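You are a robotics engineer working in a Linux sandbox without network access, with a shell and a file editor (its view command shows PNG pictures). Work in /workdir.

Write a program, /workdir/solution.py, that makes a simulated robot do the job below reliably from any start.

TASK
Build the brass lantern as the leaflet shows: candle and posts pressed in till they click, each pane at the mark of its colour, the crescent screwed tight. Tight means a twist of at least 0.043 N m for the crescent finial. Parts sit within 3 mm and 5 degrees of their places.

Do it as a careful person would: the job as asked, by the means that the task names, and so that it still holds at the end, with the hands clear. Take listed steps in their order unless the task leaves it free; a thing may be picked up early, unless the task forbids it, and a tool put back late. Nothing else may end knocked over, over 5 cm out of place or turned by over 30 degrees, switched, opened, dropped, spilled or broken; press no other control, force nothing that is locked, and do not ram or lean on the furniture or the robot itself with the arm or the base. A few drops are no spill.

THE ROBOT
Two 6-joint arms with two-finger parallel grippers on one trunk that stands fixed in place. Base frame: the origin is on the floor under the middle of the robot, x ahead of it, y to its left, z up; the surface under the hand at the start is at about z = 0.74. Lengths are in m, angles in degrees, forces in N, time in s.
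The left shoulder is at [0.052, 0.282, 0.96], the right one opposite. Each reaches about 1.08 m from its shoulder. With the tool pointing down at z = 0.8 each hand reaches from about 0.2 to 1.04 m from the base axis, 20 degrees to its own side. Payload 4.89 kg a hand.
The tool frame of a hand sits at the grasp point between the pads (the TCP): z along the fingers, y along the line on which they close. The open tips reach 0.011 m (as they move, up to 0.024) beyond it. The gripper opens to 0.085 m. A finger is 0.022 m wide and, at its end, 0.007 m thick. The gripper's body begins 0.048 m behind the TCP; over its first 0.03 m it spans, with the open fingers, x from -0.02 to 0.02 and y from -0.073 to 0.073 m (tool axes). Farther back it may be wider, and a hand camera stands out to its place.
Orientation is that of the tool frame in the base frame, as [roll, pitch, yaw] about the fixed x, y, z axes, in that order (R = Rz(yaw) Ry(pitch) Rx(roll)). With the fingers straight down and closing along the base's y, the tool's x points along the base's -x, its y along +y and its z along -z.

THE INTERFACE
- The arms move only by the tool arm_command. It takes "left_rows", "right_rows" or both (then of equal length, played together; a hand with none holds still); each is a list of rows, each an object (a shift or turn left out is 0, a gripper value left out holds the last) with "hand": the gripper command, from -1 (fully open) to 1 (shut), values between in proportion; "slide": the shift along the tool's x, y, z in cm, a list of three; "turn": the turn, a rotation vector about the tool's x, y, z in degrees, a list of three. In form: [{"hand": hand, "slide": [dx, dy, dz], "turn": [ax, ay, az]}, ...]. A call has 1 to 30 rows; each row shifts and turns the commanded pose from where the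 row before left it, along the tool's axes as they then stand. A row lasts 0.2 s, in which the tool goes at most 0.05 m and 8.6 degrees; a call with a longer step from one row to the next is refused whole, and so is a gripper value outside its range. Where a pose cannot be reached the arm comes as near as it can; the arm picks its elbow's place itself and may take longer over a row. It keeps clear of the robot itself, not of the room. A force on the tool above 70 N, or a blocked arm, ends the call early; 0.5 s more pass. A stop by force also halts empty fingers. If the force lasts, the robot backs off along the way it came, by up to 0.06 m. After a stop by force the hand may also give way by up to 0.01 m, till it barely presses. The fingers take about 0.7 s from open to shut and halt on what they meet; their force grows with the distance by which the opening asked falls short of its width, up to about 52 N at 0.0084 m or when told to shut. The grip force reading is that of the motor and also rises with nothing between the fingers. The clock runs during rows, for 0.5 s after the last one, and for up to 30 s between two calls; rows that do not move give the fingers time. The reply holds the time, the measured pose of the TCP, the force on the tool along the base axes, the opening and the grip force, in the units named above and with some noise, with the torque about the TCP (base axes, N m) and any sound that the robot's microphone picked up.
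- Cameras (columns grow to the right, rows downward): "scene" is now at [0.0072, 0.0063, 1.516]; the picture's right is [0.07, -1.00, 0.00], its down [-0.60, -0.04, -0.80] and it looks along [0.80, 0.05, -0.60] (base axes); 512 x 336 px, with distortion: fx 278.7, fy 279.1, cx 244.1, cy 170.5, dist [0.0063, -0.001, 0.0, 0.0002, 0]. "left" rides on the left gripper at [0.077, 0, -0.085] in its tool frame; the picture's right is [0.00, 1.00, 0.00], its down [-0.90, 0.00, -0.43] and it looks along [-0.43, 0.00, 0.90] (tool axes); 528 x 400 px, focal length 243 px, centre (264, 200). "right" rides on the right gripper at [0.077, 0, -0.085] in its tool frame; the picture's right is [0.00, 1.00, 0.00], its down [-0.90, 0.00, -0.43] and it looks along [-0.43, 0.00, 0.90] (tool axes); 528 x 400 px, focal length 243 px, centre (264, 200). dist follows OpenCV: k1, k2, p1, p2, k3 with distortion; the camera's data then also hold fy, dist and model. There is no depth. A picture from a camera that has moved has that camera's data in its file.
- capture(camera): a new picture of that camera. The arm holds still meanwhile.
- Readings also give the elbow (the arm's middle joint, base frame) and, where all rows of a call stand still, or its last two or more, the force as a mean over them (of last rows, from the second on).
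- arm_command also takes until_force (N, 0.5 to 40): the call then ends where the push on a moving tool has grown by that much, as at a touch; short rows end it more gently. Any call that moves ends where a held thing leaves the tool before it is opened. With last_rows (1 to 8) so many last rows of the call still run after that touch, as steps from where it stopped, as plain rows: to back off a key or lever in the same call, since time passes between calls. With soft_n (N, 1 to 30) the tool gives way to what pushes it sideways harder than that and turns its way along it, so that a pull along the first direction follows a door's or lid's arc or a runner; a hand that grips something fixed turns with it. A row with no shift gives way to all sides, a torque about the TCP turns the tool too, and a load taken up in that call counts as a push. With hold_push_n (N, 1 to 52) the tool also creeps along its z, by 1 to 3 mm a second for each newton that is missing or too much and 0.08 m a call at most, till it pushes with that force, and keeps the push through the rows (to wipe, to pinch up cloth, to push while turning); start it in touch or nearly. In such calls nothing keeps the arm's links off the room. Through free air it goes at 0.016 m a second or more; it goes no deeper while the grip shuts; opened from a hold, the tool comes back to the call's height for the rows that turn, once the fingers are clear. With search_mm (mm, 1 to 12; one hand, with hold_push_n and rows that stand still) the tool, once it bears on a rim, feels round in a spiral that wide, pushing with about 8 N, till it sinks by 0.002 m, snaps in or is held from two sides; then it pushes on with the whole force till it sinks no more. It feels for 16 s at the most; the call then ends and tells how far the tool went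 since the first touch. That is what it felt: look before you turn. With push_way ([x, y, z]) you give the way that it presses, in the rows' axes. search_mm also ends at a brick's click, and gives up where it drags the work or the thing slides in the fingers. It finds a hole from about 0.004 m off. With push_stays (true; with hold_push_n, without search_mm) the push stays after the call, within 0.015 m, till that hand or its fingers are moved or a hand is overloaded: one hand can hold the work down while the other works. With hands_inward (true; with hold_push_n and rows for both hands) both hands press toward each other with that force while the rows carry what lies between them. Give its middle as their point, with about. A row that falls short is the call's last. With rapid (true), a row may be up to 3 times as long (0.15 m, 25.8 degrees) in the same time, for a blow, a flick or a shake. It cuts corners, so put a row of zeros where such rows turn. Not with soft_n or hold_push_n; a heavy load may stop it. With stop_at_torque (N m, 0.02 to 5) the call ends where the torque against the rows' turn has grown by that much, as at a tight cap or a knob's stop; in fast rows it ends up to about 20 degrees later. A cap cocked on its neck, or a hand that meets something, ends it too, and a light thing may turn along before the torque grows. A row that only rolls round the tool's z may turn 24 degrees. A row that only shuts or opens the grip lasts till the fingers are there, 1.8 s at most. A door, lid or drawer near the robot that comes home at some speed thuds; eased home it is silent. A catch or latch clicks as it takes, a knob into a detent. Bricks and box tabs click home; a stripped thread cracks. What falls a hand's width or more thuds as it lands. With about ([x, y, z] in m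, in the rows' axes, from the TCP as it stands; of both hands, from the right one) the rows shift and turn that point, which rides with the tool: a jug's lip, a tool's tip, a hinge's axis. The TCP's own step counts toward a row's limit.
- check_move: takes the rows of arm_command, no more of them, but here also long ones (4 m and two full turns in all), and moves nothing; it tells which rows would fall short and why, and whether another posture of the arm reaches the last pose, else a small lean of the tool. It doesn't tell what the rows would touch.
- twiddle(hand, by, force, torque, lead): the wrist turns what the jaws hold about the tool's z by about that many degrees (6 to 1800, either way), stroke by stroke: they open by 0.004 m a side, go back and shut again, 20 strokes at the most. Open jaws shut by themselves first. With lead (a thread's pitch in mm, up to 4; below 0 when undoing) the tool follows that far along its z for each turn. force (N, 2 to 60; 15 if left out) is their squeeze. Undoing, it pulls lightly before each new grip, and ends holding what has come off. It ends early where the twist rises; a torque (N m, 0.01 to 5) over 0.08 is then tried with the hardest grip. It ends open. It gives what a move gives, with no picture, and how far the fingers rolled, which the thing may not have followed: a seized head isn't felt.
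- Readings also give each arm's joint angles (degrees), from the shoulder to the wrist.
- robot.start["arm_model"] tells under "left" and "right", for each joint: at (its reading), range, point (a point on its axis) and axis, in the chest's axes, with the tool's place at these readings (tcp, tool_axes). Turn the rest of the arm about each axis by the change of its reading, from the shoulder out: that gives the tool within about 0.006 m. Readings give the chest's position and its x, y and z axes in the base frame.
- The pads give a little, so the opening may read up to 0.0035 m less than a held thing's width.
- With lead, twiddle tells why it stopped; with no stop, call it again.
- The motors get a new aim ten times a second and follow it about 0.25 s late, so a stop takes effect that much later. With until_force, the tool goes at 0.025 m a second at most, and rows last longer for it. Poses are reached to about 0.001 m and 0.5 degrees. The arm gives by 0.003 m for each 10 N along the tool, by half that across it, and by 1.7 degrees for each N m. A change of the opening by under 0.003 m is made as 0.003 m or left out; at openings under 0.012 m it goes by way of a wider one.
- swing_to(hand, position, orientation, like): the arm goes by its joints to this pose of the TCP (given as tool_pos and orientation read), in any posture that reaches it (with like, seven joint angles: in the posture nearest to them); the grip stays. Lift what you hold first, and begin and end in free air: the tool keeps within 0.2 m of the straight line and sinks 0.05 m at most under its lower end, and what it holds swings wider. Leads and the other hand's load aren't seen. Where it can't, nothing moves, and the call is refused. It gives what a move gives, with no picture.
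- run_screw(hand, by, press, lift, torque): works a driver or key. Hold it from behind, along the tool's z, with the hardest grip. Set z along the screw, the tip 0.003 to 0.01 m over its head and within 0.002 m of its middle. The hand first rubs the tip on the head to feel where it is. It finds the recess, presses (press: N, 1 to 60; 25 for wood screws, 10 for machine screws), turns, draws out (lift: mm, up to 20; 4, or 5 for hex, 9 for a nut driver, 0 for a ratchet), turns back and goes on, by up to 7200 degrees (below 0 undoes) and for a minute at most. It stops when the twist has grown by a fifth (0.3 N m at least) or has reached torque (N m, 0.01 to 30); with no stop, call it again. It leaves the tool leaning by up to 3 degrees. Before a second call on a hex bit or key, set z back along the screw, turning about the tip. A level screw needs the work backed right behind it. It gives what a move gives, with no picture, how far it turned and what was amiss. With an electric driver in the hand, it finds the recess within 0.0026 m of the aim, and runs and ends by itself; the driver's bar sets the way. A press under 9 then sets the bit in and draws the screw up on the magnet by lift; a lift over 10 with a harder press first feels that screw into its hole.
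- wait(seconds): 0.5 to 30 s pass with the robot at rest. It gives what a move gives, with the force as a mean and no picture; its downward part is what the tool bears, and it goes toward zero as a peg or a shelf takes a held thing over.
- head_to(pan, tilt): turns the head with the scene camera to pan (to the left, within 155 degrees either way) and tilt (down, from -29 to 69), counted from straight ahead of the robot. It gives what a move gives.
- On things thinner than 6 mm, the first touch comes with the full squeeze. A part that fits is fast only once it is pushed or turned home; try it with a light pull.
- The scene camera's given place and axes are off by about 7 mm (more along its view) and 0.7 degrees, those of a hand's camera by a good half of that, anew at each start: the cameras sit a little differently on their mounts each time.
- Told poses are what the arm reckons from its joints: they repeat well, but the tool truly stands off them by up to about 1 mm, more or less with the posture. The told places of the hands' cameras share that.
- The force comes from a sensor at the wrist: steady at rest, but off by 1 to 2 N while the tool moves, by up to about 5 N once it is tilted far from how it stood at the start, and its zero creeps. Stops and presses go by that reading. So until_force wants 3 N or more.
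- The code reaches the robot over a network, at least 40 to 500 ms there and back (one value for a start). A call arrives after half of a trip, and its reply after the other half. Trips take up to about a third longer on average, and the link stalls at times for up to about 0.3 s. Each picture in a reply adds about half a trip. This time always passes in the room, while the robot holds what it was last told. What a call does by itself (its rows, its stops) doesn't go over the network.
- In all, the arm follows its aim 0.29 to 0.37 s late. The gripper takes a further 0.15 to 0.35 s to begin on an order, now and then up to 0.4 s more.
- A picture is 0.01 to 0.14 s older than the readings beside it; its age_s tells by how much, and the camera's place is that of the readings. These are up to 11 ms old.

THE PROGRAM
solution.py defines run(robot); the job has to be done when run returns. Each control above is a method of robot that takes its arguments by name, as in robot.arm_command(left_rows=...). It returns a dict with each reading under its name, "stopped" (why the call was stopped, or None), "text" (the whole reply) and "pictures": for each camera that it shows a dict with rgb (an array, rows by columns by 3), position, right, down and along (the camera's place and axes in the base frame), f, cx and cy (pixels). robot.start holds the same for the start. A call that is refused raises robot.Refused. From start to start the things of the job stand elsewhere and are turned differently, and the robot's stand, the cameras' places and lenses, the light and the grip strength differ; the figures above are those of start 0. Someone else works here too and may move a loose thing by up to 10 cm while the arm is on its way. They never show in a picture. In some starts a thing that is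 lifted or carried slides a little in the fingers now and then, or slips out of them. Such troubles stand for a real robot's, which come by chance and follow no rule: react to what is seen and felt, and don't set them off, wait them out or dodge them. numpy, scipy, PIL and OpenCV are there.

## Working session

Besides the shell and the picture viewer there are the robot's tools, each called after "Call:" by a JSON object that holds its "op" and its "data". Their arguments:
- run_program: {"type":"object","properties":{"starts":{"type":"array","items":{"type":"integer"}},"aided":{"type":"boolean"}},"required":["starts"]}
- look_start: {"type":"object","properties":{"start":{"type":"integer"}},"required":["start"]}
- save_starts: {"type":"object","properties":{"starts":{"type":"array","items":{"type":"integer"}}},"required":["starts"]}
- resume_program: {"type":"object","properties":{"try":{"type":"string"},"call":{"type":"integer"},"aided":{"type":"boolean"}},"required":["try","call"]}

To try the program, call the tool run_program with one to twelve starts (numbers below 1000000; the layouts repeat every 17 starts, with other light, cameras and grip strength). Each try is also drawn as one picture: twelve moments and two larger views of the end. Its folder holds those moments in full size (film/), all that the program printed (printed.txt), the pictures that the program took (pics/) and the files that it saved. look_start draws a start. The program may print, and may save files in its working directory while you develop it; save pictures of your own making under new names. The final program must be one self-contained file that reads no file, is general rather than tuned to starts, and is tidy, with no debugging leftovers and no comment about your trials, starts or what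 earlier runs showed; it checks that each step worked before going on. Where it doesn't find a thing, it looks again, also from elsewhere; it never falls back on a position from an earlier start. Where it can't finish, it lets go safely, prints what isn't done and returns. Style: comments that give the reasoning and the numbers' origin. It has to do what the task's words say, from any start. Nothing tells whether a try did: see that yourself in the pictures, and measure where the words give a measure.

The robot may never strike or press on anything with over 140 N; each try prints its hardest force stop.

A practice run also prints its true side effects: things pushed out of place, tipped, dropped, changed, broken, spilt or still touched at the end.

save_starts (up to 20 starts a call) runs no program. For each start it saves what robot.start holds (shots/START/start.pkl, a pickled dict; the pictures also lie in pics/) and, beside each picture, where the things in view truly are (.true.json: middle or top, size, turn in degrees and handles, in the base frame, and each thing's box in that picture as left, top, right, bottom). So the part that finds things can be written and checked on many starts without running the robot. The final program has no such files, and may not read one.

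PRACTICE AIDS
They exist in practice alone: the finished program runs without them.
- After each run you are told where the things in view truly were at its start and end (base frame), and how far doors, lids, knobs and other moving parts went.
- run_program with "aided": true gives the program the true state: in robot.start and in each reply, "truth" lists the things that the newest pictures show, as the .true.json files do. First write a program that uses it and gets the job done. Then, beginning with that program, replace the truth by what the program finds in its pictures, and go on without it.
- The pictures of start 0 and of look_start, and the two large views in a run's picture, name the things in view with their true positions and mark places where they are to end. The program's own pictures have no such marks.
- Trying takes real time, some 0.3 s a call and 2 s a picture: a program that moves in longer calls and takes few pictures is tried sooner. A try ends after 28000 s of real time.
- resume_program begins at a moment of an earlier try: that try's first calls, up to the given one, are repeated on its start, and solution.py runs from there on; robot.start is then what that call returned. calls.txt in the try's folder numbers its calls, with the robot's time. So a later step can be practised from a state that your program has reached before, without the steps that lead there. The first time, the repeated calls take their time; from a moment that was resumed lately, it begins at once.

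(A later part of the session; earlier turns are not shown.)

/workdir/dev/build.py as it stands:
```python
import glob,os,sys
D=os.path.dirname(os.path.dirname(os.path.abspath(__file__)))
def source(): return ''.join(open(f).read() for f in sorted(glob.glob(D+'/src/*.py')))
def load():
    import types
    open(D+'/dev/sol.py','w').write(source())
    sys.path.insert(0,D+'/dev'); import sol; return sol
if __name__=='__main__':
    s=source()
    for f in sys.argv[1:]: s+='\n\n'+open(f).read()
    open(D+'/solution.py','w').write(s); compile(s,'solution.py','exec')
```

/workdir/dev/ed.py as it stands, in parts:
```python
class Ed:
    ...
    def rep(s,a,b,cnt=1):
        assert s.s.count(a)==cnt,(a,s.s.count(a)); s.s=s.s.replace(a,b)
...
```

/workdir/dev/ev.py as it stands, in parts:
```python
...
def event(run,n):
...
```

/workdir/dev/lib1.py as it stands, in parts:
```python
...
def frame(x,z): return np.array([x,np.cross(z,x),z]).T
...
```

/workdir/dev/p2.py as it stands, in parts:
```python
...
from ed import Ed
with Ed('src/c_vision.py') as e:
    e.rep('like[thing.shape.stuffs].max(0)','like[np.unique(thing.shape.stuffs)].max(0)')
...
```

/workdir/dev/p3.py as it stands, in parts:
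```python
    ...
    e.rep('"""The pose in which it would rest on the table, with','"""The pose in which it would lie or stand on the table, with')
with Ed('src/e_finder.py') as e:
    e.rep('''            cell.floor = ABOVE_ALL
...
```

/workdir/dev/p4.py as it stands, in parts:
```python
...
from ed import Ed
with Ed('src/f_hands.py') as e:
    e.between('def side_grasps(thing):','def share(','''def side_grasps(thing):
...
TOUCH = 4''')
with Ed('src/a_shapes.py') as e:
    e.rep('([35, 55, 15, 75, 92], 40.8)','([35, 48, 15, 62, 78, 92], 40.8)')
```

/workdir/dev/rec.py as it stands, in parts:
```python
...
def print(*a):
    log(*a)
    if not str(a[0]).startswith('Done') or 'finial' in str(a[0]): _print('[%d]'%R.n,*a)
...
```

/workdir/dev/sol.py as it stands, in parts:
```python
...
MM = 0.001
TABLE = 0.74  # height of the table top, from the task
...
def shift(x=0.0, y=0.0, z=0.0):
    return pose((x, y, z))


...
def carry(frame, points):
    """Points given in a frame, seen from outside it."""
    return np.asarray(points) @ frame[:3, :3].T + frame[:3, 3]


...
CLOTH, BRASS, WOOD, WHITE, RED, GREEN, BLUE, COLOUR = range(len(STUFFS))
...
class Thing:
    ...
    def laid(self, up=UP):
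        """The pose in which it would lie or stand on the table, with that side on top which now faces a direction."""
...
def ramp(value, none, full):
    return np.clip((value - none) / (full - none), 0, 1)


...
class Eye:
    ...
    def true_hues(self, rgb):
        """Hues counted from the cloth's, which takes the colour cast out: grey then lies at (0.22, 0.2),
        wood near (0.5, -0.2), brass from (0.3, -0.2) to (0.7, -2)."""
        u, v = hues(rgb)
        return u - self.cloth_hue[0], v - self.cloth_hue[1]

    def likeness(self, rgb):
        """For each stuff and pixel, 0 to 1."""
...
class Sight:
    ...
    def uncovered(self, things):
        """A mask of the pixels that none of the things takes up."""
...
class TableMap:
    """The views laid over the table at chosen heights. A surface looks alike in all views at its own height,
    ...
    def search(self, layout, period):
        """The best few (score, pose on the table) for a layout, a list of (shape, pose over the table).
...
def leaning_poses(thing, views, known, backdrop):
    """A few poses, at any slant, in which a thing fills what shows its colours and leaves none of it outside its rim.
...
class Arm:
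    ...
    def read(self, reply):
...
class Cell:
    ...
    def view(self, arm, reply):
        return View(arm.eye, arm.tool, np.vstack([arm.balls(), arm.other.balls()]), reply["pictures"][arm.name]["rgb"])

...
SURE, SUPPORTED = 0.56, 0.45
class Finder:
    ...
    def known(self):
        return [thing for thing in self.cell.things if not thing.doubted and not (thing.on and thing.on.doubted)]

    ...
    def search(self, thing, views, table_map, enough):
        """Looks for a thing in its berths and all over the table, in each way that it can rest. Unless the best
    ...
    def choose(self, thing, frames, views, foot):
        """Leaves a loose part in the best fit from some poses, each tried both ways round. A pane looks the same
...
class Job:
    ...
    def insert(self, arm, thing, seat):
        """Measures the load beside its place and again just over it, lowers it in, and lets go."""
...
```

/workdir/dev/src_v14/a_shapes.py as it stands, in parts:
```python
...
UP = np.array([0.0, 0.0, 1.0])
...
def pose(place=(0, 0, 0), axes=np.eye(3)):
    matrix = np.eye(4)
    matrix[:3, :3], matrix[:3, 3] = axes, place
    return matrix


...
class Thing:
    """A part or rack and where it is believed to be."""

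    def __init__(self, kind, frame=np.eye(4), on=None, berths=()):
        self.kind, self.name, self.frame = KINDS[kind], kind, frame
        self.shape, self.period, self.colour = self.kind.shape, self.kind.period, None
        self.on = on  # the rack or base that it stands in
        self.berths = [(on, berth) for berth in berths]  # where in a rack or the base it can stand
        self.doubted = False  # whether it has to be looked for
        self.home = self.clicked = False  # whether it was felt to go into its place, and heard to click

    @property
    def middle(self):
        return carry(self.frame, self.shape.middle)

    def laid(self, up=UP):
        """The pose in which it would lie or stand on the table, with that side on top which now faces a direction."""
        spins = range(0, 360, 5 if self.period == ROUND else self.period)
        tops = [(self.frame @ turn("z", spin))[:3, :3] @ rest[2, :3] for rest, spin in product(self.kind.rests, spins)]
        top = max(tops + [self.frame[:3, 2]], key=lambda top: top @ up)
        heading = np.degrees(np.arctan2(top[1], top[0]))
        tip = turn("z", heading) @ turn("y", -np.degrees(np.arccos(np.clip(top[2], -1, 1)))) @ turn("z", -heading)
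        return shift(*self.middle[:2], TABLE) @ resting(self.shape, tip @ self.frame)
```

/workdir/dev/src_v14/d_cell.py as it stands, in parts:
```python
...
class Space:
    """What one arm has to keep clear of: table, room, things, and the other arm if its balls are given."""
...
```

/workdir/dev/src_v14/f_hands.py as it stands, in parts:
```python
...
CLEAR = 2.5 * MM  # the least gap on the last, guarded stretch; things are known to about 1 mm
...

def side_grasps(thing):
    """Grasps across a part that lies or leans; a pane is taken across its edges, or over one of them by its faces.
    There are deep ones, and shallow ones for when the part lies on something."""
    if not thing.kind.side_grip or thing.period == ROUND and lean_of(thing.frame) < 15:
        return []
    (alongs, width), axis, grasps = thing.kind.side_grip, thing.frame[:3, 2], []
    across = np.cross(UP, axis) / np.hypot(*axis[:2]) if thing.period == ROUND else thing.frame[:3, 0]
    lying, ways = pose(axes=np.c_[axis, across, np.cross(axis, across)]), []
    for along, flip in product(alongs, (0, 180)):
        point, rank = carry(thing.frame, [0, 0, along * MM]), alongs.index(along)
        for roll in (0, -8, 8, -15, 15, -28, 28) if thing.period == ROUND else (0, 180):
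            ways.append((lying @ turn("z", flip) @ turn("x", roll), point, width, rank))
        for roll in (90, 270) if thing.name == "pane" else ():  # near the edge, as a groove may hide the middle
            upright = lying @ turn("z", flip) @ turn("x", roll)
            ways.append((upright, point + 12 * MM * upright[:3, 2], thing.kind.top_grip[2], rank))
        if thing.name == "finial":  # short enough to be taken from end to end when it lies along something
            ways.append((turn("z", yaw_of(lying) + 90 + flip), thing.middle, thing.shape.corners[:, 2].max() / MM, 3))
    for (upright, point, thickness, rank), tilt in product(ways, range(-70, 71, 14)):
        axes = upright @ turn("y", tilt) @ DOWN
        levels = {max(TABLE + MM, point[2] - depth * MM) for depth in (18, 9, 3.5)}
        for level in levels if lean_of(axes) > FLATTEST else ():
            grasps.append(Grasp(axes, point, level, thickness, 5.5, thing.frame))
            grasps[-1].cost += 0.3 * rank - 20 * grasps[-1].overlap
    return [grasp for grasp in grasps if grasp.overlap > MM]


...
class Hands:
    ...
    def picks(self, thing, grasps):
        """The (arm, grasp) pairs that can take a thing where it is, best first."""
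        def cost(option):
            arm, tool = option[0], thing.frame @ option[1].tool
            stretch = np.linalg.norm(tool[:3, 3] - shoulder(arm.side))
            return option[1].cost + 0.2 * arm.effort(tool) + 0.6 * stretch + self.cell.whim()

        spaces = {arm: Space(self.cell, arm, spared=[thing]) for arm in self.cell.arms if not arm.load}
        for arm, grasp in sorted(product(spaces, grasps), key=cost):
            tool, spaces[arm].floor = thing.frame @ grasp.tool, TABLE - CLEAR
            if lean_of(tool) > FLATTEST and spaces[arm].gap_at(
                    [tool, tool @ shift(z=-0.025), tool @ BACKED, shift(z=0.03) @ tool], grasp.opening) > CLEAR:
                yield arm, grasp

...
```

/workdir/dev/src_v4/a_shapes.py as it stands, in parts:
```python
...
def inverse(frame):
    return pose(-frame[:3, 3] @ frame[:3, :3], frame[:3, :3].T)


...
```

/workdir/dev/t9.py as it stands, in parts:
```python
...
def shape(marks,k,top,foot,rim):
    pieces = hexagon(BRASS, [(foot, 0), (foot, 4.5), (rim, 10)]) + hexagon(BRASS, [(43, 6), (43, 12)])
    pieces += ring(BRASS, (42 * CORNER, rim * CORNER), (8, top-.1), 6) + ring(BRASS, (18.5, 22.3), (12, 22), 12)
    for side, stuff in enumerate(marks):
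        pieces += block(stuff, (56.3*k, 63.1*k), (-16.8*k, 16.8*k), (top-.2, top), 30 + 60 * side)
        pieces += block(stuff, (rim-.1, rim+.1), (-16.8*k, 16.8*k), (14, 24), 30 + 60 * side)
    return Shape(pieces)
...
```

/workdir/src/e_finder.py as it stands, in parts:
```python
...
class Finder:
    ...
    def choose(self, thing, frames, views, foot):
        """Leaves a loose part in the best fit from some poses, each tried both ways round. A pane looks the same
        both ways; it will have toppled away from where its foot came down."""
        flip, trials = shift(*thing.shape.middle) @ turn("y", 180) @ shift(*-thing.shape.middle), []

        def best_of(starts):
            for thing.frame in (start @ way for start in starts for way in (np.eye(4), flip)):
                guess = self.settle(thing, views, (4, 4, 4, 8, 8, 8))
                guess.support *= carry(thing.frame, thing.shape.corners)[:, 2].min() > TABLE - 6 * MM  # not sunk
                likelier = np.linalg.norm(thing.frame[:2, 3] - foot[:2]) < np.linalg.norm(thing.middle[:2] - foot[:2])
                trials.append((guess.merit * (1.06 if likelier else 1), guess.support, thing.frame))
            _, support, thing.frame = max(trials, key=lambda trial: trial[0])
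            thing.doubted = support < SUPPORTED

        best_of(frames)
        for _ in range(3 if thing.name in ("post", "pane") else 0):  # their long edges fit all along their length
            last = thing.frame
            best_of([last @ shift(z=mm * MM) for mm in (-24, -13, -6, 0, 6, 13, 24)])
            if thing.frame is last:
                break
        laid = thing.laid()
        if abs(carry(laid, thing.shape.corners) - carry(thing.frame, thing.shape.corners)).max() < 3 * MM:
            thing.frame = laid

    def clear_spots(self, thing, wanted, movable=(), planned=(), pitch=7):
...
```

```bash
cd /workdir && cat src/d_cell.py
```

```text
# ---------------------------------------------------------------------------------------------
# Moving: what to keep clear of, a way round it, and the calls to the robot
# ---------------------------------------------------------------------------------------------

ROOMY = 0.04  # a gap that leaves nothing to wish for
TIGHT = 0.008  # the least gap on a journey: the arm follows late and cuts corners a little
SLIDE = 0.02  # how far a part can slide down in the fingers unnoticed: they overlap it by little more
ROW_SLIDE, ROW_TURN = 0.045, 8.0  # just under the most that a row may take
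ABOVE_ALL = TABLE + 0.135  # no loose part stands higher than a post in its rack
GIVE_ALONG, GIVE_ACROSS = 0.3 * MM, 0.15 * MM  # how far the arm gives for each N, from the task
NOTHING = np.zeros((0, 3))
STILL = [{}] * 3  # rows after which the force is told as a mean


def jaw_row(opening):
    return {"hand": 1 - 2 * opening / FULL_OPENING}


class NoWay(Trouble):
    """No clear way was found, and nothing has moved."""


class Arm:
    def __init__(self, name, side, start):
        self.name, self.side, self.eye = name, side, Eye(start["pictures"][name]["rgb"])
        self.home = shift(0.55, -0.34 * side, 1.02) @ DOWN  # out of the other's way and above all things
        self.retreat = shift(0.46, -0.42 * side, 1.1) @ DOWN  # still farther out of it
        self.other = None
        self.load, self.attempts = None, 0  # the thing that it holds, and how often it has tried to put that in
        self.gripped = self.in_hand = np.eye(4)  # the load's pose in the tool frame: at the grip, and as last measured
        self.read(start)

    def read(self, reply):
        axes = Rotation.from_euler("xyz", reply[self.name + "_orientation"], degrees=True).as_matrix()
        self.tool, self.opening = pose(reply[self.name + "_tool_pos"], axes), reply[self.name + "_width"]
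        self.force, self.torque = np.array(reply[self.name + "_ft_force"]), np.array(reply[self.name + "_ft_torque"])
        self.joints = joints_for(self.side, self.tool)
        self.roll = self.side * self.joints[5]  # the wrist's turn, counted about the tool's z
        if self.load:
            self.load.frame = self.tool @ self.in_hand

    def hold(self, thing):
        self.load, thing.on, self.attempts = thing, None, 0
        self.gripped = self.in_hand = inverse(self.tool) @ thing.frame

    def reaches(self, tool):
        return within_reach(joints_for(self.side, tool))

    def balls(self, tool=None, opening=None):
        joints = self.joints if tool is None else joints_for(self.side, tool)
        return arm_balls(self.side, joints, opening or self.opening)[1]

    def cargo(self):
        """Points on the load, in the tool frame."""
        return carry(self.in_hand, self.load.shape.coarse_skin) if self.load else NOTHING

    def effort(self, tool):
        """Roughly how far it is to a pose, in m; a turn of the wrist takes as long as 0.3 m for each radian."""
        turns = np.radians(joints_for(self.side, tool) - self.joints)[3:]
        return np.hypot(np.linalg.norm(tool[:3, 3] - self.tool[:3, 3]), 0.3 * np.linalg.norm(turns))


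def padded(balls):
    """The bigger a ball, the less exactly it follows the arm."""
    return np.c_[balls[:, :3], balls[:, 3] + 0.2 * np.maximum(balls[:, 3] - 4.5 * MM, 0)]


class Space:
    """What one arm has to keep clear of: table, room, things, and the other arm if its balls are given."""

    def __init__(self, cell, arm, spared=(), beside=None):
        things = [thing for thing in cell.things if thing is not arm.load and thing not in spared]
        self.tree = cKDTree(np.vstack([cell.backdrop] + [carry(thing.frame, thing.shape.skin) for thing in things]))
        self.arm, self.floor, self.beside = arm, cell.floor, None if beside is None else padded(beside)
        now = padded(arm.balls())
        self.left = max(cell.left, (now[:, 1] + now[:, 3]).max())
        self.right = min(cell.right, (now[:, 1] - now[:, 3]).min())
        if arm.load:  # a post that topples reaches 0.11 m, and may roll on
            self.hazards = 2 * ramp(TableMap.distance_to(things), 0.11, 0) + 2 * ramp(cell.to_edge, 0.2, 0.05)

    def risk(self, tool):
        """The harm of a slip here: least when low over open cloth, more when high or near things or the edge."""
        if not self.arm.load:
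            return 0
        corners = carry(tool @ self.arm.in_hand, self.arm.load.shape.corners)
        return self.hazards[TableMap.cells(corners.mean(0))] + (corners[:, 2].min() - TABLE) / 0.1

    def snags(self, tool, cargo):
        """Whether the cargo would catch on something if it had slid down in the fingers."""
        return np.isfinite(self.tree.query(carry(tool, cargo) - SLIDE * UP, distance_upper_bound=5 * MM)[0]).any()

    def gap(self, joints, opening, cargo=NOTHING):
        """The least gap round the arm and its cargo, up to ROOMY."""
        tool, balls = arm_balls(self.arm.side, joints, opening)
        balls = np.vstack([padded(balls), np.c_[carry(tool, cargo), np.full(len(cargo), MM)]])
        centres, radii = balls[:, :3], balls[:, 3]
        gaps = [ROOMY, (centres[:, 2] - radii)[centres[:, 0] > 0.25].min(initial=9) - self.floor,
                TIGHT + (np.minimum(self.left - centres[:, 1], centres[:, 1] - self.right) - radii).min()]
        for some in (radii < 0.02, radii >= 0.02):
            distance = self.tree.query(centres[some], distance_upper_bound=ROOMY + radii[some].max())[0]
            gaps.append((distance - radii[some]).min())
        if self.beside is not None:
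            gaps.append(gap_between(balls, self.beside, ROOMY))
        return min(gaps)

    def gap_at(self, tools, opening, cargo=NOTHING):
        """The least gap over some tool poses; far below zero if one is out of reach."""
        postures = [joints_for(self.arm.side, tool) for tool in tools]
        return min(self.gap(joints, opening, cargo) for joints in postures) if all(map(within_reach, postures)) else -1


def line(start, end, pace, turn_pace=ROW_TURN):
    """Poses along the straight line after start, no farther apart than the paces."""
    distance, angle = apart(start, end)
    count, step = int(max(distance / pace, angle / turn_pace)) + 1, step_between(start, end)
    return [nudged(start, step * (k + 1) / count) for k in range(count)]


def waypoints(arm, goal, dice):
    """Joint angles by way of which a journey may go: above, behind and beside its ends, and with dice some at random.
    With a load there are low ones too, in rings round the ends and the middle."""
    tools = [arm.home]
    for end in (arm.tool, goal):
        inward = (shoulder(arm.side) - end[:3, 3]) * [1, 1, 0]
        inward /= np.linalg.norm(inward)
        for rise in (0.04, 0.11, 0.2):
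            raised = (shift(*(rise * UP + pull * inward)) @ end for pull in np.arange(0, 0.2, 0.02))
            tools.append(next(filter(arm.reaches, raised), end))
        tools += [end @ shift(z=-0.08), shift(*(0.03 * UP + 0.13 * inward)) @ end, pose(arm.home[:3, 3], end[:3, :3])]
        if dice:
            tools += [nudged(shift(z=0.08) @ end, dice.normal(0, [0.08] * 3 + [0.3] * 3)) for _ in range(20)]
            tools += [shift(*(far * axis)) @ end for far in (-0.07, 0.07) for axis in (end @ arm.in_hand)[:3, :3].T]
    for share, radius in ((0, 0.08), (0, 0.17), (0.5, 0.15), (0.5, 0.28), (1, 0.1), (1, 0.2)) if arm.load else ():
        tool = nudged(arm.tool, share * step_between(arm.tool, goal))
        drop = carry(tool, arm.cargo())[:, 2].min() - TABLE - ROOMY if radius > 0.09 else 0
        tools += [shift(*carry(turn("z", heading), [radius, 0, -drop])) @ tool for heading in range(0, 360, 45)]
    return [joints_for(arm.side, tool) for tool in tools if arm.reaches(tool)]


def route(space, goal, dice):
    """Tool poses along a short, roomy and safe way to the goal, or None. The legs are straight in the joints' angles,
    so they stay within reach; they are tested only as the search (A*) comes to need them. From a tight end the gap
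    has to widen at once; a thorough search, with dice, lets it stay as tight for a hand's width."""
    arm, opening, cargo = space.arm, space.arm.opening, space.arm.cargo()
    nodes = [arm.joints, joints_for(arm.side, goal)]
    ends = [(tool, space.gap(joints, opening, cargo)) for tool, joints in zip((arm.tool, goal), nodes)]
    if not arm.reaches(goal) or ends[1][1] < 0:
        return None
    nodes += [joints for joints in waypoints(arm, goal, dice) if space.gap(joints, opening, cargo) > TIGHT]

    def between(a, b, share):
        return nodes[a] + share * (nodes[b] - nodes[a])

    @lru_cache(None)
    def span(a, b):
        """A leg's length, and the same weighted with the risk."""
        tools = [skeleton(arm.side, between(a, b, share))[0] for share in np.linspace(0, 1, 9 if arm.load else 4)]
        steps = [np.hypot(far, 0.3 * np.radians(angle)) + 1e-6 for far, angle in map(apart, tools, tools[1:])]
        return sum(steps), sum(step * (1 + space.risk(tool)) for step, tool in zip(steps, tools[1:]))

    def length(a, b):
        return span(min(a, b), max(a, b))[0]

    def price(a, b):
        return span(min(a, b), max(a, b))[1]

    def walk(a, b):
        """A leg's cost and poses. No step is longer than the gap, so nothing is missed and tight spots are slow."""
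        share, cost, tools, gap = 0, price(a, b), [], space.gap(nodes[a], opening, cargo)
        while share < 1:
            step = np.clip(gap, 5 * MM, 0.025 if arm.load else ROOMY)
            share = min(share + step / length(a, b), 1)
            tools.append(skeleton(arm.side, between(a, b, share))[0])
            gap = space.gap(between(a, b, share), opening, cargo)
            if gap < min(TIGHT, *(at_end - 1.5 * MM + 0.1 * max(apart(end, tools[-1])[0] - 0.1 * bool(dice), 0)
                                  for end, at_end in ends)):
                return None
            cost += step * (5 * (1 - gap / ROOMY) ** 2 + 30 * space.snags(tools[-1], cargo))
        return cost, tools

    queue, ways = [(0, 0, 0, 0, [])], {}
    while queue:
        _, cost, a, b, tools = heapq.heappop(queue)
        if b in ways:
            continue
        if tools is None:
            leg = walk(a, b)
            if leg:
                heapq.heappush(queue, (cost + leg[0] + length(b, 1), cost + leg[0], a, b, leg[1]))
            continue
        ways[b] = ways[a] + ways[a][-1:] + tools if b else []  # with a pause at each corner
        if b == 1:
            return ways[b]
        for c in set(range(len(nodes))) - set(ways):
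            heapq.heappush(queue, (cost + 0.05 + price(b, c) + length(c, 1), cost + 0.05, b, c, None))
    return None


class Cell:
    """The robot and what is known of the things round it."""

    def __init__(self, robot):
        self.robot = robot
        self.arms = left, right = Arm("left", -1, robot.start), Arm("right", 1, robot.start)
        left.other, right.other = right, left
        self.things, self.heard, self.to_edge = [], [], None
        self.setbacks, self.dice = 0, np.random.default_rng(0)  # how often the present step has failed
        # Until the table has been seen: stay above all parts and short of the leaflet and the side wall.
        self.floor, self.left, self.right = ABOVE_ALL, 0.59, -0.59
        self.backdrop = np.array([(1.07 + 0.27 * up, y, TABLE + up)
                                  for y, up in product(np.arange(-0.5, 0.5, 0.01), np.arange(0, 0.3, 0.01))])

    def whim(self):
        """Added to the cost of each choice, so that a step that has failed is not repeated in just the same way."""
        return 0.15 * self.setbacks * self.dice.random()

    def group(self, thing):
        """A thing with all that stands in it."""
        return [thing] + [other for other in self.things if other.on is thing]

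    def vacant(self, thing):
        """Those of a part's berths in which no other stands, each as (rack or base, pose)."""
        taken = [other.frame for other in self.things if other.on and other.kind is thing.kind and other is not thing]
        return [(stand, stand.frame @ berth) for stand, berth in thing.berths
                if all(apart(frame, stand.frame @ berth)[0] > 0.015 for frame in taken)]

    def holder(self, thing):
        return next((arm for arm in self.arms if arm.load is thing), None)

    def view(self, arm, reply):
        return View(arm.eye, arm.tool, np.vstack([arm.balls(), arm.other.balls()]), reply["pictures"][arm.name]["rgb"])

    def look(self, arm):
        """A new picture. Any thing on the table that it belies is marked for a search."""
        view = self.view(arm, self.robot.capture(camera=arm.name))
        for thing in self.things:
            if not thing.on and not self.holder(thing) and view.belies(thing):
                thing.doubted = True
        return view

    def command(self, arm, rows, **options):
        """Plays rows, and tells whether one of the stops in the options ended them."""
        opening = arm.opening
        for first in range(0, len(rows), 30):
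            reply = self.robot.arm_command(**{arm.name + "_rows": rows[first:first + 30]}, **options)
            self.heard.append(reply.get("heard") or "")
            for either in self.arms:
                either.read(reply)
            if reply["stopped"]:
                break
        # A stop halts the fingers, so after one they may be empty without having shut.
        emptied = reply["stopped"] and ("left the tool" in reply["stopped"] or arm.opening < opening - 3 * MM)
        for either in self.arms:
            if either.load and (either.opening < 2 * MM or either is arm and emptied):
                thing, either.load = either.load, None
                thing.frame = shift(*thing.middle[:2], TABLE) @ resting(thing.shape, thing.frame)
                thing.doubted = True
                raise Trouble(f"the {thing.name} slipped out of the {either.name} hand")
        if reply["stopped"] and not options:
            for thing in self.things:
                pushed = np.linalg.norm(thing.middle - arm.tool[:3, 3]) < thing.shape.radius + 0.15
                thing.doubted |= pushed and not thing.on and not self.holder(thing)
            raise Trouble(f"the {arm.name} arm was stopped: {reply['stopped']}")
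        return bool(reply["stopped"])

    def follow(self, arm, tools, settle=False, **options):
        """Moves through tool poses, reckoned from the measured pose so that errors don't add up."""
        rows, last = [], arm.tool
        for tool in tools:
            for ahead in line(last, tool, ROW_SLIDE):
                step, last = step_between(last, ahead), ahead
                rows.append({"slide": (100 * step[:3]).tolist(), "turn": np.degrees(step[3:]).tolist()})
        return self.command(arm, rows + (STILL if settle else []), **options)

    def glide(self, arm, goal, pace=0.012, **options):
        return self.follow(arm, line(arm.tool, goal, pace, ROW_TURN * pace / ROW_SLIDE * 2), **options)

    def trim(self, arm, goal, point):
        """Brings a point of the tool frame within 0.3 mm of its goal; friction leaves a move short by up to 1 mm."""
        for _ in range(3):
            if np.linalg.norm(carry(arm.tool, point) - carry(goal, point)) > 0.3 * MM:
                self.glide(arm, goal)

    def jaws(self, arm, opening):
        self.command(arm, [jaw_row(opening)])

    def go(self, arm, goal, thorough=False):
        way = route(Space(self, arm, beside=arm.other.balls()), goal, self.dice if thorough else None)
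        if way:
            self.follow(arm, way)
            if apart(arm.tool, goal)[0] > 0.01:
                raise Trouble(f"the {arm.name} arm fell short of its goal")
        return bool(way)

    def park(self, arm):
        return apart(arm.tool, arm.home)[0] < 0.01 or self.go(arm, arm.home) or self.go(arm, arm.home, True)

    def travel(self, arm, goal, opening=None):
        """Goes round all things to a pose, with the other arm moved aside if need be, and sets the empty jaws."""
        if opening and opening < arm.opening - 3 * MM:
            self.jaws(arm, opening)
        if not self.go(arm, goal):
            if not arm.other.load:
                self.park(arm.other)
            if not (self.go(arm, goal) or self.go(arm, goal, True)
                    or not arm.other.load and self.go(arm.other, arm.other.retreat) and self.go(arm, goal, True)):
                raise NoWay(f"there is no clear way for the {arm.name} arm")
        if opening and opening > arm.opening + 3 * MM:
            self.jaws(arm, opening)
```

```bash
cd /workdir && cat dev/mkresume.py; for f in post box; do echo "--- $f"; cat dev/goon_$f.py; done; cat /tmp/r1.txt /tmp/r2.txt
```

```text
# mkresume.py RUN n  -> dev/resume.py : embeds what the program knew at that moment; define go_on(job) in a further dev file
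from rp import *
import json
import base64,zlib
run,n=sys.argv[1],int(sys.argv[2]); job=replay(run,n); c=job.cell; P=[p for p in job.P if p['n']<=n]
S=dict(state=P[-1]['state'],marks=pickle.load(open(f'../runs/{run}/state_base.pkl','rb'))['marks'],eyes={p['h']:(p['mount'].tolist(),[float(x) for x in p['hue']]) for p in P},
       backdrop=c.backdrop.round(3).tolist(),to_edge=(c.to_edge*1e3).astype(np.uint8 if c.to_edge.max()<.255 else np.uint16).tolist(),lr=(float(c.left),float(c.right)))
S['state']=[(a,None if b is None else int(b),F.tolist(),on,bool(d)) for a,b,F,on,d in S['state']]; S['marks']=[int(m) for m in S['marks']]
open('resume.py','w').write('''
import base64,zlib,json
S=json.loads(zlib.decompress(base64.b64decode(%r)))
_init=Job.__init__
def init(self,robot):
    robot.start=dict(robot.start,pictures={h:robot.capture(camera=h)['pictures'][h] for h in ('left','right')}); _init(self,robot); c=self.cell; f=self.finder
    for t,(nm,col,F,on,d) in zip(c.things,S['state']):
        t.frame,t.on,t.colour,t.doubted=np.array(F),c.things[on] if on is not None else None,col,False
        if col: t.shape=pane_shape(col)
        t.home=t.clicked=t.on is self.base
    f.marks=S['marks']; self.base.shape,self.base.period=base_shape(tuple(f.marks)),360
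    for a in c.arms: a.eye.mount,a.eye.cloth_hue=np.array(S['eyes'][a.name][0]),S['eyes'][a.name][1]
    c.floor,c.backdrop,c.to_edge,(c.left,c.right)=TABLE,np.array(S['backdrop']),np.array(S['to_edge'])*MM,S['lr']
Job.__init__=init; Job.build=lambda self:go_on(self)
'''%base64.b64encode(zlib.compress(json.dumps(S).encode())).decode())
--- post
def go_on(job):
    f=job.finder; job.to_do=['posts']
    left=[p for p in f.posts if p.on is not job.base]
    for p in left: p.doubted=not p.on
    free=[k for k,s in enumerate(POST_SEATS) if all(apart(job.base.frame@s,p.frame)[0]>.01 for p in f.posts if p.on is job.base)]
    job.add_all(left,[POST_SEATS[k] for k in free],[None]*len(free)); job.done('posts')
--- box
def go_on(job):
    f=job.finder; job.to_do=['panes']
    left=[p for p in f.panes if p.on is not job.base]
    free=[k for k,s in enumerate(PANE_SEATS) if all(apart(job.base.frame@s,p.frame)[0]>.01 for p in f.panes if p.on is job.base)]
    left_sorted=sorted(left,key=lambda p:p.middle[0]); log([(p.middle*1e3,p.on and p.on.name,p.colour) for p in left_sorted])
    job.add_all(left,[PANE_SEATS[k] for k in free],[f.marks[k] for k in free]); job.done('panes')
170@215 post z746 old 2 1 | new 2 1 | 6s
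170@287 post z746 old 55 1 | new 55 1 | 9s
170@362 post z746 old 1 1 | new 1F 1 | 7s
170@440 post z764 old 4 1 | new 4 1 | 6s
170@609 pane z801 old 1 1 | new NF48 - | 5s
170@758 pane z742 old 1 1 | new 1 1 | 7s
170@827 pane z742 old 0 2 | new 1 2 | 5s
170@928 crown z747 old 0 | new 0 - | 3s
174@139 post z746 old 1 1 | new 1 1 | 6s
174@410 pane z748 old 3 2 | new 3 1 | 7s
174@520 pane z768 old 2 4 | new 2 3 | 7s
174@576 pane z742 old 1 0 | new 1 0 | 8s
174@641 pane z768 old 4 2 | new 3 2 | 7s
174@711 pane z799 old 0 0 | new 0 0 | 8s
175@75 candle z758 old 1 | new 1 - | 5s
```

```bash
cd /workdir && while pgrep -f x7.py >/dev/null; do sleep 5; done; cat /tmp/r1.txt /tmp/r2.txt | grep -v ' old [0-5] [0-5] | new [0-5]F\? [0-5] \| old [0-5] | new [0-5] - '; cat /tmp/r1.txt /tmp/r2.txt | wc -l
```

```text
170@287 post z746 old 55 1 | new 55 1 | 9s
170@609 pane z801 old 1 1 | new NF48 - | 5s
171@591 pane z798 old NF11 NF35 NF22 67 | new 66 66 | 8s
171@929 pane z792 old NF69 NF480 63 63 | new NF70 - | 5s
171@1222 pane z798 old 4 3 | new 13 5 | 8s
172@545 pane z798 old 1 7 | new 15 1 | 7s
175@828 dome z767 old NF26 NF12 13 | new 7 - | 4s
175@949 finial z750 old NF212 0 0 | new NF212 - | 2s
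176@234 post z746 old 63 NF108 NF363 2 | new 63 NF108F | 6s
177@290 post z770 old 35 NF57 1 2 | new 37 61F | 8s
82
```

```bash
cd /workdir/dev && export OMP_NUM_THREADS=1 OPENBLAS_NUM_THREADS=1 && cat > y3.py <<'E'
from ev import *
import sol
def make(mode):
    def signs_of(thing, view, known):
        like, around = view.eye.likeness(view.rgb), cv2.medianBlur(view.rgb, 21)
        gleam = ramp(view.rgb[..., 1] / (around[..., 1] + 8.0), 1.05, 1.25) * view.eye.likeness(around)[WOOD]
        like[BRASS], like[WOOD] = np.maximum(like[BRASS], gleam), like[WOOD] * (1 - gleam)
        if mode=='C': like[RED]=np.where(view.uncovered([o for o in known if BRASS in o.shape.stuffs]),like[RED],cv2.erode(like[RED],np.ones((5,5))))
        if mode=='D': like[RED]*=ramp(view.eye.true_hues(view.rgb)[0],.9,1.2)
        own = [(like[stuff] - 0.6 * like[WOOD]) * view.uncovered([o for o in known if (BRASS if mode=='B' and stuff==RED else stuff) in o.shape.stuffs]) for stuff in set(thing.shape.stuffs)]
        return (np.max(own, 0) - like[CLOTH]) * np.isinf(view.robot_depth)
    return signs_of
G=leaning_poses.__globals__
for run in sys.argv[1:]:
    L=open(f'../runs/{run}/log.txt').read()
    for n in re.findall(r'\[(\d+) .*Trying again: the pane slipped',L):
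        try: job,th,vs,nv,true,ch=event(run,int(n))
        except Exception as e: continue
        if th.colour!=RED: continue
        if run.endswith('171') and n=='591': true=np.array([766.4,-172.2,795.9])/1e3
        f=job.finder; foot=th.frame[:3,3]; f.search(th,vs,TableMap(vs,f.known()),SURE); F0=th.frame
        if th.on or not th.doubted: continue
        out=[]
        for mode in 'ABCD':
            G['signs_of']=make(mode); th.frame=F0; th.doubted=True
            f.choose(th,[F0]+leaning_poses(th,vs,f.known(),job.cell.backdrop),vs,foot)
            out.append(mode+' '+('NF' if th.doubted else '')+'%.0f'%np.linalg.norm((th.middle-true)*1e3))
        print(run,n,(true*1e3).round(),*out,flush=True)
E
(python y3.py $(cd ../runs; ls -d 046_*) > /tmp/r1.txt 2>&1 &) ; python y3.py $(cd ../runs; ls -d 043_* 041_*) > /tmp/r2.txt 2>&1; while pgrep -f y3.py >/dev/null; do sleep 3; done; cat /tmp/r1.txt /tmp/r2.txt
```

```text
046_start170 609 [ 869. -183.  801.] A 1 B NF48 C 2 D 1
046_start171 591 [ 766. -172.  796.] A NF127 B 0 C 1 D 7
046_start172 545 [ 891. -221.  798.] A 1 B 15 C 1 D 1
046_start173 806 [ 833. -384.  759.] A 1 B 1 C 1 D 1
046_start174 711 [ 765. -365.  799.] A NF105 B 0 C NF105 D NF105
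046_start177 607 [ 837. -309.  790.] A 2 B 2 C 3 D 2
041_start151 440 [756.  99. 790.] A 1 B 1 C 2 D 1
041_start161 564 [632.   4. 790.] A 1 B 1 C 1 D 1
043_start167 636 [ 746. -291.  801.] A 1 B 46 C 1 D 1
043_start168 614 [ 733. -187.  810.] A 1 B NF42 C 1 D 0
043_start169 627 [ 884. -236.  768.] A 1 B 2 C 1 D 3
```

```bash
cd /workdir && export OMP_NUM_THREADS=1 OPENBLAS_NUM_THREADS=1 && cp dev/src_v14/c_vision.py dev/src_v14/e_finder.py src/ && python - <<'E'
import sys; sys.path.insert(0,'dev')
from ed import Ed
with Ed('src/c_vision.py') as e:
    e.rep('''    own = [(like[stuff] - 0.6''','''    # Thin lines of brass can look red too, so before known brass only a broad patch counts.
    brassy = view.uncovered([other for other in known if BRASS in other.shape.stuffs]) == 0
    like[RED][brassy] = cv2.erode(like[RED], np.ones((5, 5)))[brassy]
    own = [(like[stuff] - 0.6''')
with Ed('src/e_finder.py') as e:
    e.rep('''        laid = thing.laid()
        if abs(carry(laid, thing.shape.corners) - carry(thing.frame, thing.shape.corners)).max() < 3 * MM:
            thing.frame = laid
''','''        corners, laid = carry(thing.frame, thing.shape.corners), shift(z=self.cell.bed(thing)[1] - TABLE) @ thing.laid()
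        thing.doubted |= corners[:, 2].min() < TABLE - 6 * MM  # a chance fit, as nothing sinks into the table
        if abs(carry(laid, thing.shape.corners) - corners).max() < 3.5 * MM:
            thing.frame = laid
''')
with Ed('src/d_cell.py') as e:
    e.rep('''    def holder(self, thing):''','''    def bed(self, thing):
        """What a loose part lies on, a rack's top or (None) the table, and the height of that."""
        lowest = carry(thing.frame, thing.shape.corners)[:, 2].min()
        for rack in (other for other in self.things if "rack" in other.name):
            size = rack.shape.corners.max(0)
            if np.all(abs(carry(inverse(rack.frame), thing.middle))[:2] < size[:2]) and lowest > TABLE + size[2] - 4 * MM:
                return rack, TABLE + size[2]
        return None, TABLE

    def holder(self, thing):''')
with Ed('src/f_hands.py') as e:
    e.rep('''def side_grasps(thing):
    """Grasps across a part that lies or leans; a pane is taken across its edges, or over one of them by its faces.
    There are deep ones, and shallow ones for when the part lies on something."""''','''def side_grasps(thing, ground):
    """Grasps across a part that lies or leans; a pane is taken across its edges, or over one of them by its faces.
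    There are deep ones, which may reach down to the ground, and shallow ones."""''')
    e.rep('max(TABLE + MM, point[2] - depth * MM)','max(ground + MM, point[2] - depth * MM)')
E
grep -n 'side_grasps\|picks(' src/*.py
```

```text
src/f_hands.py:38:def side_grasps(thing, ground):
src/f_hands.py:75:    def picks(self, thing, grasps):
src/f_hands.py:143:            if any(self.picks(thing, side_grasps(thing))):
src/g_job.py:93:            arm, grasp = next(self.hands.picks(thing, top_grasps(thing.kind) + side_grasps(thing)), (None, None))
src/g_job.py:142:        for arm, grasp in hands.picks(thing, top_grasps(thing.kind)):
src/g_job.py:145:        for arm, grasp in hands.picks(thing, side_grasps(thing)):
src/g_job.py:271:        arm, grasp = next(self.hands.picks(thing, grasps), (None, None))
```

```bash
cd /workdir && export OMP_NUM_THREADS=1 OPENBLAS_NUM_THREADS=1 && cp dev/src_v14/f_hands.py src/ && python - <<'E'
import sys; sys.path.insert(0,'dev')
from ed import Ed
with Ed('src/f_hands.py') as e:
    e.rep('''    lying, ways = pose(axes=np.c_[axis, across, np.cross(axis, across)]), []
''','''    lying, ways = pose(axes=np.c_[axis, across, np.cross(axis, across)]), []
    grounds = {TABLE, max(TABLE, round(thing.lowest, 4))}
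''')
    e.rep('levels = {max(TABLE + MM, point[2] - depth * MM) for depth in (18, 9, 3.5)}','levels = {max(ground + MM, point[2] - depth * MM) for ground, depth in product(grounds, (18, 9, 3.5))}')
    e.rep('''        spaces = {arm: Space(self.cell, arm, spared=[thing]) for arm in self.cell.arms if not arm.load}
''','''        bed, ground = self.cell.bed(thing)  # the fingertips may come right down to that
        spaces = {arm: Space(self.cell, arm, spared=[thing, bed]) for arm in self.cell.arms if not arm.load}
''')
    e.rep('tool, spaces[arm].floor = thing.frame @ grasp.tool, TABLE - CLEAR','tool, spaces[arm].floor = thing.frame @ grasp.tool, ground - CLEAR')
with Ed('src/a_shapes.py') as e:
    e.rep('''    def laid(self, up=UP):''','''    @property
    def lowest(self):
        return carry(self.frame, self.shape.corners)[:, 2].min()

    def laid(self, up=UP):''')
with Ed('src/d_cell.py') as e:
    e.rep('''        """What a loose part lies on, a rack's top or (None) the table, and the height of that."""
        lowest = carry(thing.frame, thing.shape.corners)[:, 2].min()
        for rack in (other for other in self.things if "rack" in other.name):
            size = rack.shape.corners.max(0)
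            if np.all(abs(carry(inverse(rack.frame), thing.middle))[:2] < size[:2]) and lowest > TABLE + size[2] - 4 * MM:
                return rack, TABLE + size[2]
        return None, TABLE
''','''        """The rack on whose top a part lies (None for the table), and the height of that."""
        for rack in (other for other in self.things if "rack" in other.name):
            size, within = rack.shape.corners.max(0), carry(inverse(rack.frame), thing.middle)
            if np.all(abs(within[:2]) < size[:2]) and thing.lowest > TABLE + size[2] - 4 * MM:
                return rack, TABLE + size[2]
        return None, TABLE
''')
with Ed('src/e_finder.py') as e:
    e.rep('''        corners, laid = carry(thing.frame, thing.shape.corners), shift(z=self.cell.bed(thing)[1] - TABLE) @ thing.laid()
        thing.doubted |= corners[:, 2].min() < TABLE - 6 * MM  # a chance fit, as nothing sinks into the table
        if abs(carry(laid, thing.shape.corners) - corners).max() < 3.5 * MM:
''','''        thing.doubted |= thing.lowest < TABLE - 6 * MM  # a chance fit, as nothing sinks into the table
        laid = shift(z=self.cell.bed(thing)[1] - TABLE) @ thing.laid()
        if abs(carry(laid, thing.shape.corners) - carry(thing.frame, thing.shape.corners)).max() < 3.5 * MM:
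''')
E
diff -r dev/src_v14 src; python dev/build.py; cd dev; (python x7.py 046_start170 046_start171 046_start172 046_start173 043_start162 043_start163 043_start164 043_start165 > /tmp/r1.txt 2>&1 &); python x7.py 046_start174 046_start175 046_start176 046_start177 043_start166 043_start167 043_start168 043_start169 > /tmp/r2.txt 2>&1;  while pgrep -f x7.py >/dev/null; do sleep 5; done; cat /tmp/r1.txt /tmp/r2.txt | grep -v '| new [0-5]F\? [0-5] \| new [0-5] - '; cat /tmp/r1.txt /tmp/r2.txt | wc -l
```

```text
diff -r dev/src_v14/a_shapes.py src/a_shapes.py
281a282,285
>     @property
>     def lowest(self):
>         return carry(self.frame, self.shape.corners)[:, 2].min()
> 
diff -r dev/src_v14/c_vision.py src/c_vision.py
428a429,431
>     # Thin lines of brass can look red too, so before known brass only a broad patch counts.
>     brassy = view.uncovered([other for other in known if BRASS in other.shape.stuffs]) == 0
>     like[RED][brassy] = cv2.erode(like[RED], np.ones((5, 5)))[brassy]
diff -r dev/src_v14/d_cell.py src/d_cell.py
228a229,236
>     def bed(self, thing):
>         """The rack on whose top a part lies (None for the table), and the height of that."""
>         for rack in (other for other in self.things if "rack" in other.name):
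>             size, within = rack.shape.corners.max(0), carry(inverse(rack.frame), thing.middle)
>             if np.all(abs(within[:2]) < size[:2]) and thing.lowest > TABLE + size[2] - 4 * MM:
>                 return rack, TABLE + size[2]
>         return None, TABLE
> 
diff -r dev/src_v14/e_finder.py src/e_finder.py
228,229c228,230
<         laid = thing.laid()
<         if abs(carry(laid, thing.shape.corners) - carry(thing.frame, thing.shape.corners)).max() < 3 * MM:
---
>         thing.doubted |= thing.lowest < TABLE - 6 * MM  # a chance fit, as nothing sinks into the table
>         laid = shift(z=self.cell.bed(thing)[1] - TABLE) @ thing.laid()
>         if abs(carry(laid, thing.shape.corners) - carry(thing.frame, thing.shape.corners)).max() < 3.5 * MM:
diff -r dev/src_v14/f_hands.py src/f_hands.py
45a46
>     grounds = {TABLE, max(TABLE, round(thing.lowest, 4))}
57c58
<         levels = {max(TABLE + MM, point[2] - depth * MM) for depth in (18, 9, 3.5)}
---
>         levels = {max(ground + MM, point[2] - depth * MM) for ground, depth in product(grounds, (18, 9, 3.5))}
82c83,84
<         spaces = {arm: Space(self.cell, arm, spared=[thing]) for arm in self.cell.arms if not arm.load}
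---
>         bed, ground = self.cell.bed(thing)  # the fingertips may come right down to that
>         spaces = {arm: Space(self.cell, arm, spared=[thing, bed]) for arm in self.cell.arms if not arm.load}
84c86
<             tool, spaces[arm].floor = thing.frame @ grasp.tool, TABLE - CLEAR
---
>             tool, spaces[arm].floor = thing.frame @ grasp.tool, ground - CLEAR
170@287 post z746 old 55 1 | new 55 1 | 8s
171@591 pane z798 old NF11 NF35 NF22 67 | new 66 66 | 7s
171@929 pane z792 old NF69 NF480 63 63 | new NF70 - | 5s
171@1222 pane z798 old 4 3 | new 13 5 | 8s
172@545 pane z798 old 1 7 | new 1 7 | 6s
162@782 pane z768 old 14 14 | new 12 3 | 9s
163@722 pane z759 old NF39 NF39 2 2 | new NF53 - | 7s
165@375 post z746 old 1 3 | new 3 1F | 6s
175@828 dome z767 old NF26 NF12 13 | new 7 - | 3s
175@949 finial z750 old NF212 0 0 | new NF212 - | 2s
176@234 post z746 old 63 NF108 NF363 2 | new 63 NF108F | 6s
177@290 post z770 old 35 NF57 1 2 | new 37 61F | 7s
166@359 post z746 old 14 12 | new 2F 1F | 8s
167@440 post z746 old 59 NF60 NF356 1 | new 59 1 | 8s
169@554 pane z757 old 6 7 | new 6 1 | 6s
144
```

```bash
cd /workdir && export OMP_NUM_THREADS=1 OPENBLAS_NUM_THREADS=1 && cp -r src dev/src_v15 && sed -i 's/^    free=\[k for k,s in enumerate(PANE_SEATS)/    for p in left: p.doubted=not p.on\n&/' dev/goon_box.py && cat dev/goon_box.py && cd dev && python mkresume.py 046_start174 866 && cd .. && python dev/build.py dev/rec.py dev/resume.py dev/goon_box.py && sed -n 864,868p runs/046_start174/calls.txt
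```

```text
def go_on(job):
    f=job.finder; job.to_do=['panes']
    left=[p for p in f.panes if p.on is not job.base]
    for p in left: p.doubted=not p.on
    free=[k for k,s in enumerate(PANE_SEATS) if all(apart(job.base.frame@s,p.frame)[0]>.01 for p in f.panes if p.on is job.base)]
    left_sorted=sorted(left,key=lambda p:p.middle[0]); log([(p.middle*1e3,p.on and p.on.name,p.colour) for p in left_sorted])
    job.add_all(left,[PANE_SEATS[k] for k in free],[f.marks[k] for k in free]); job.done('panes')
864 2187.7 s capture
865 2190.3 s arm_command
866 2190.7 s capture
867 2224.2 s arm_command
868 2227.3 s arm_command
```

Call:
{"op": "resume_program", "data": {"try": "046_start174", "call": 866, "aided": true}}

```text
start 174: the program ran to its end; ended at 2374 s after 74 calls; force stops 0; side effects: none; picture: runs/047_start174/film.png
truly, at the start (base frame, m): lantern base middle [0.761, -0.079, 0.754], turned -72.0 degrees; red pane middle [0.769, -0.248, 0.798], turned -79.0 degrees; green pane middle [0.857, -0.362, 0.798], turned -79.0 degrees; blue pane middle [0.782, -0.311, 0.798], turned -79.0 degrees; red pane middle [0.845, -0.299, 0.798], turned -79.0 degrees; green pane middle [0.795, -0.375, 0.798], turned -79.0 degrees; blue pane middle [0.832, -0.235, 0.798], turned -79.0 degrees; lantern crown middle [0.952, 0.185, 0.747], turned -101.0 degrees; lantern dome middle [0.98, -0.07, 0.781], turned -46.0 degrees; battery candle middle [0.789, 0.114, 0.758], turned -165.0 degrees; lantern post middle [0.73, 0.296, 0.806], turned -67.0 degrees; lantern post middle [0.751, 0.245, 0.806], turned -67.0 degrees; lantern post middle [0.772, 0.194, 0.806], turned -67.0 degrees; lantern post middle [0.782, 0.317, 0.806], turned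 -67.0 degrees; lantern post middle [0.803, 0.267, 0.806], turned -67.0 degrees; lantern post middle [0.824, 0.216, 0.806], turned -67.0 degrees
truly, at the end (base frame, m): lantern base middle [0.704, -0.025, 0.754], turned -68.0 degrees; red pane middle [0.664, 0.006, 0.802], turned -128.0 degrees; green pane middle [0.656, -0.044, 0.802], turned -69.0 degrees; blue pane middle [0.745, -0.351, 0.768], turned 143.0 degrees; red pane middle [0.743, -0.055, 0.802], turned -128.0 degrees; green pane middle [0.75, -0.007, 0.802], turned 112.0 degrees; blue pane middle [0.697, -0.073, 0.802], turned 171.0 degrees; lantern crown middle [0.952, 0.185, 0.747], turned -101.0 degrees; lantern dome middle [0.98, -0.07, 0.781], turned -46.0 degrees; battery candle middle [0.704, -0.025, 0.784], turned 110.0 degrees; lantern post middle [0.668, -0.07, 0.811], turned 1.0 degrees; lantern post middle [0.725, -0.079, 0.811], turned -99.0 degrees; lantern post middle [0.646, -0.016, 0.811], turned -97.0 degrees; lantern post middle [0.761, -0.033, 0.811], turned -98.0 degrees; lantern post middle [0.682, 0.029, 0.811], turned -25.0 degrees; lantern post middle [0.74, 0.021, 0.811], turned -74.0 degrees
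[24] Trying again: the grip missed the pane.
[47] Trying again: the right arm was stopped: stopped in row 1 (right hand): the held thing left the tool; the commanded pose is now the measured one.
[48] Trying again: the right arm was stopped: stopped in row 3 (right hand): the held thing left the tool; the commanded pose is now the measured one.
[72] Trying again: no hand can grip the pane.
[72] Trying again: no hand can grip the pane.
[72] Trying again: no hand can grip the pane.
[72] Trying again: no hand can grip the pane.
[72] Trying again: no hand can grip the pane.
[72] Trying again: no hand can grip the pane.
[72] Trying again: no hand can grip the pane.
[72] Trying again: no hand can grip the pane.
[72] Trying again: no hand can grip the pane.
[72] Trying again: no hand can grip the pane.
[72] Giving up: no hand can grip the pane. Not done: panes.
```

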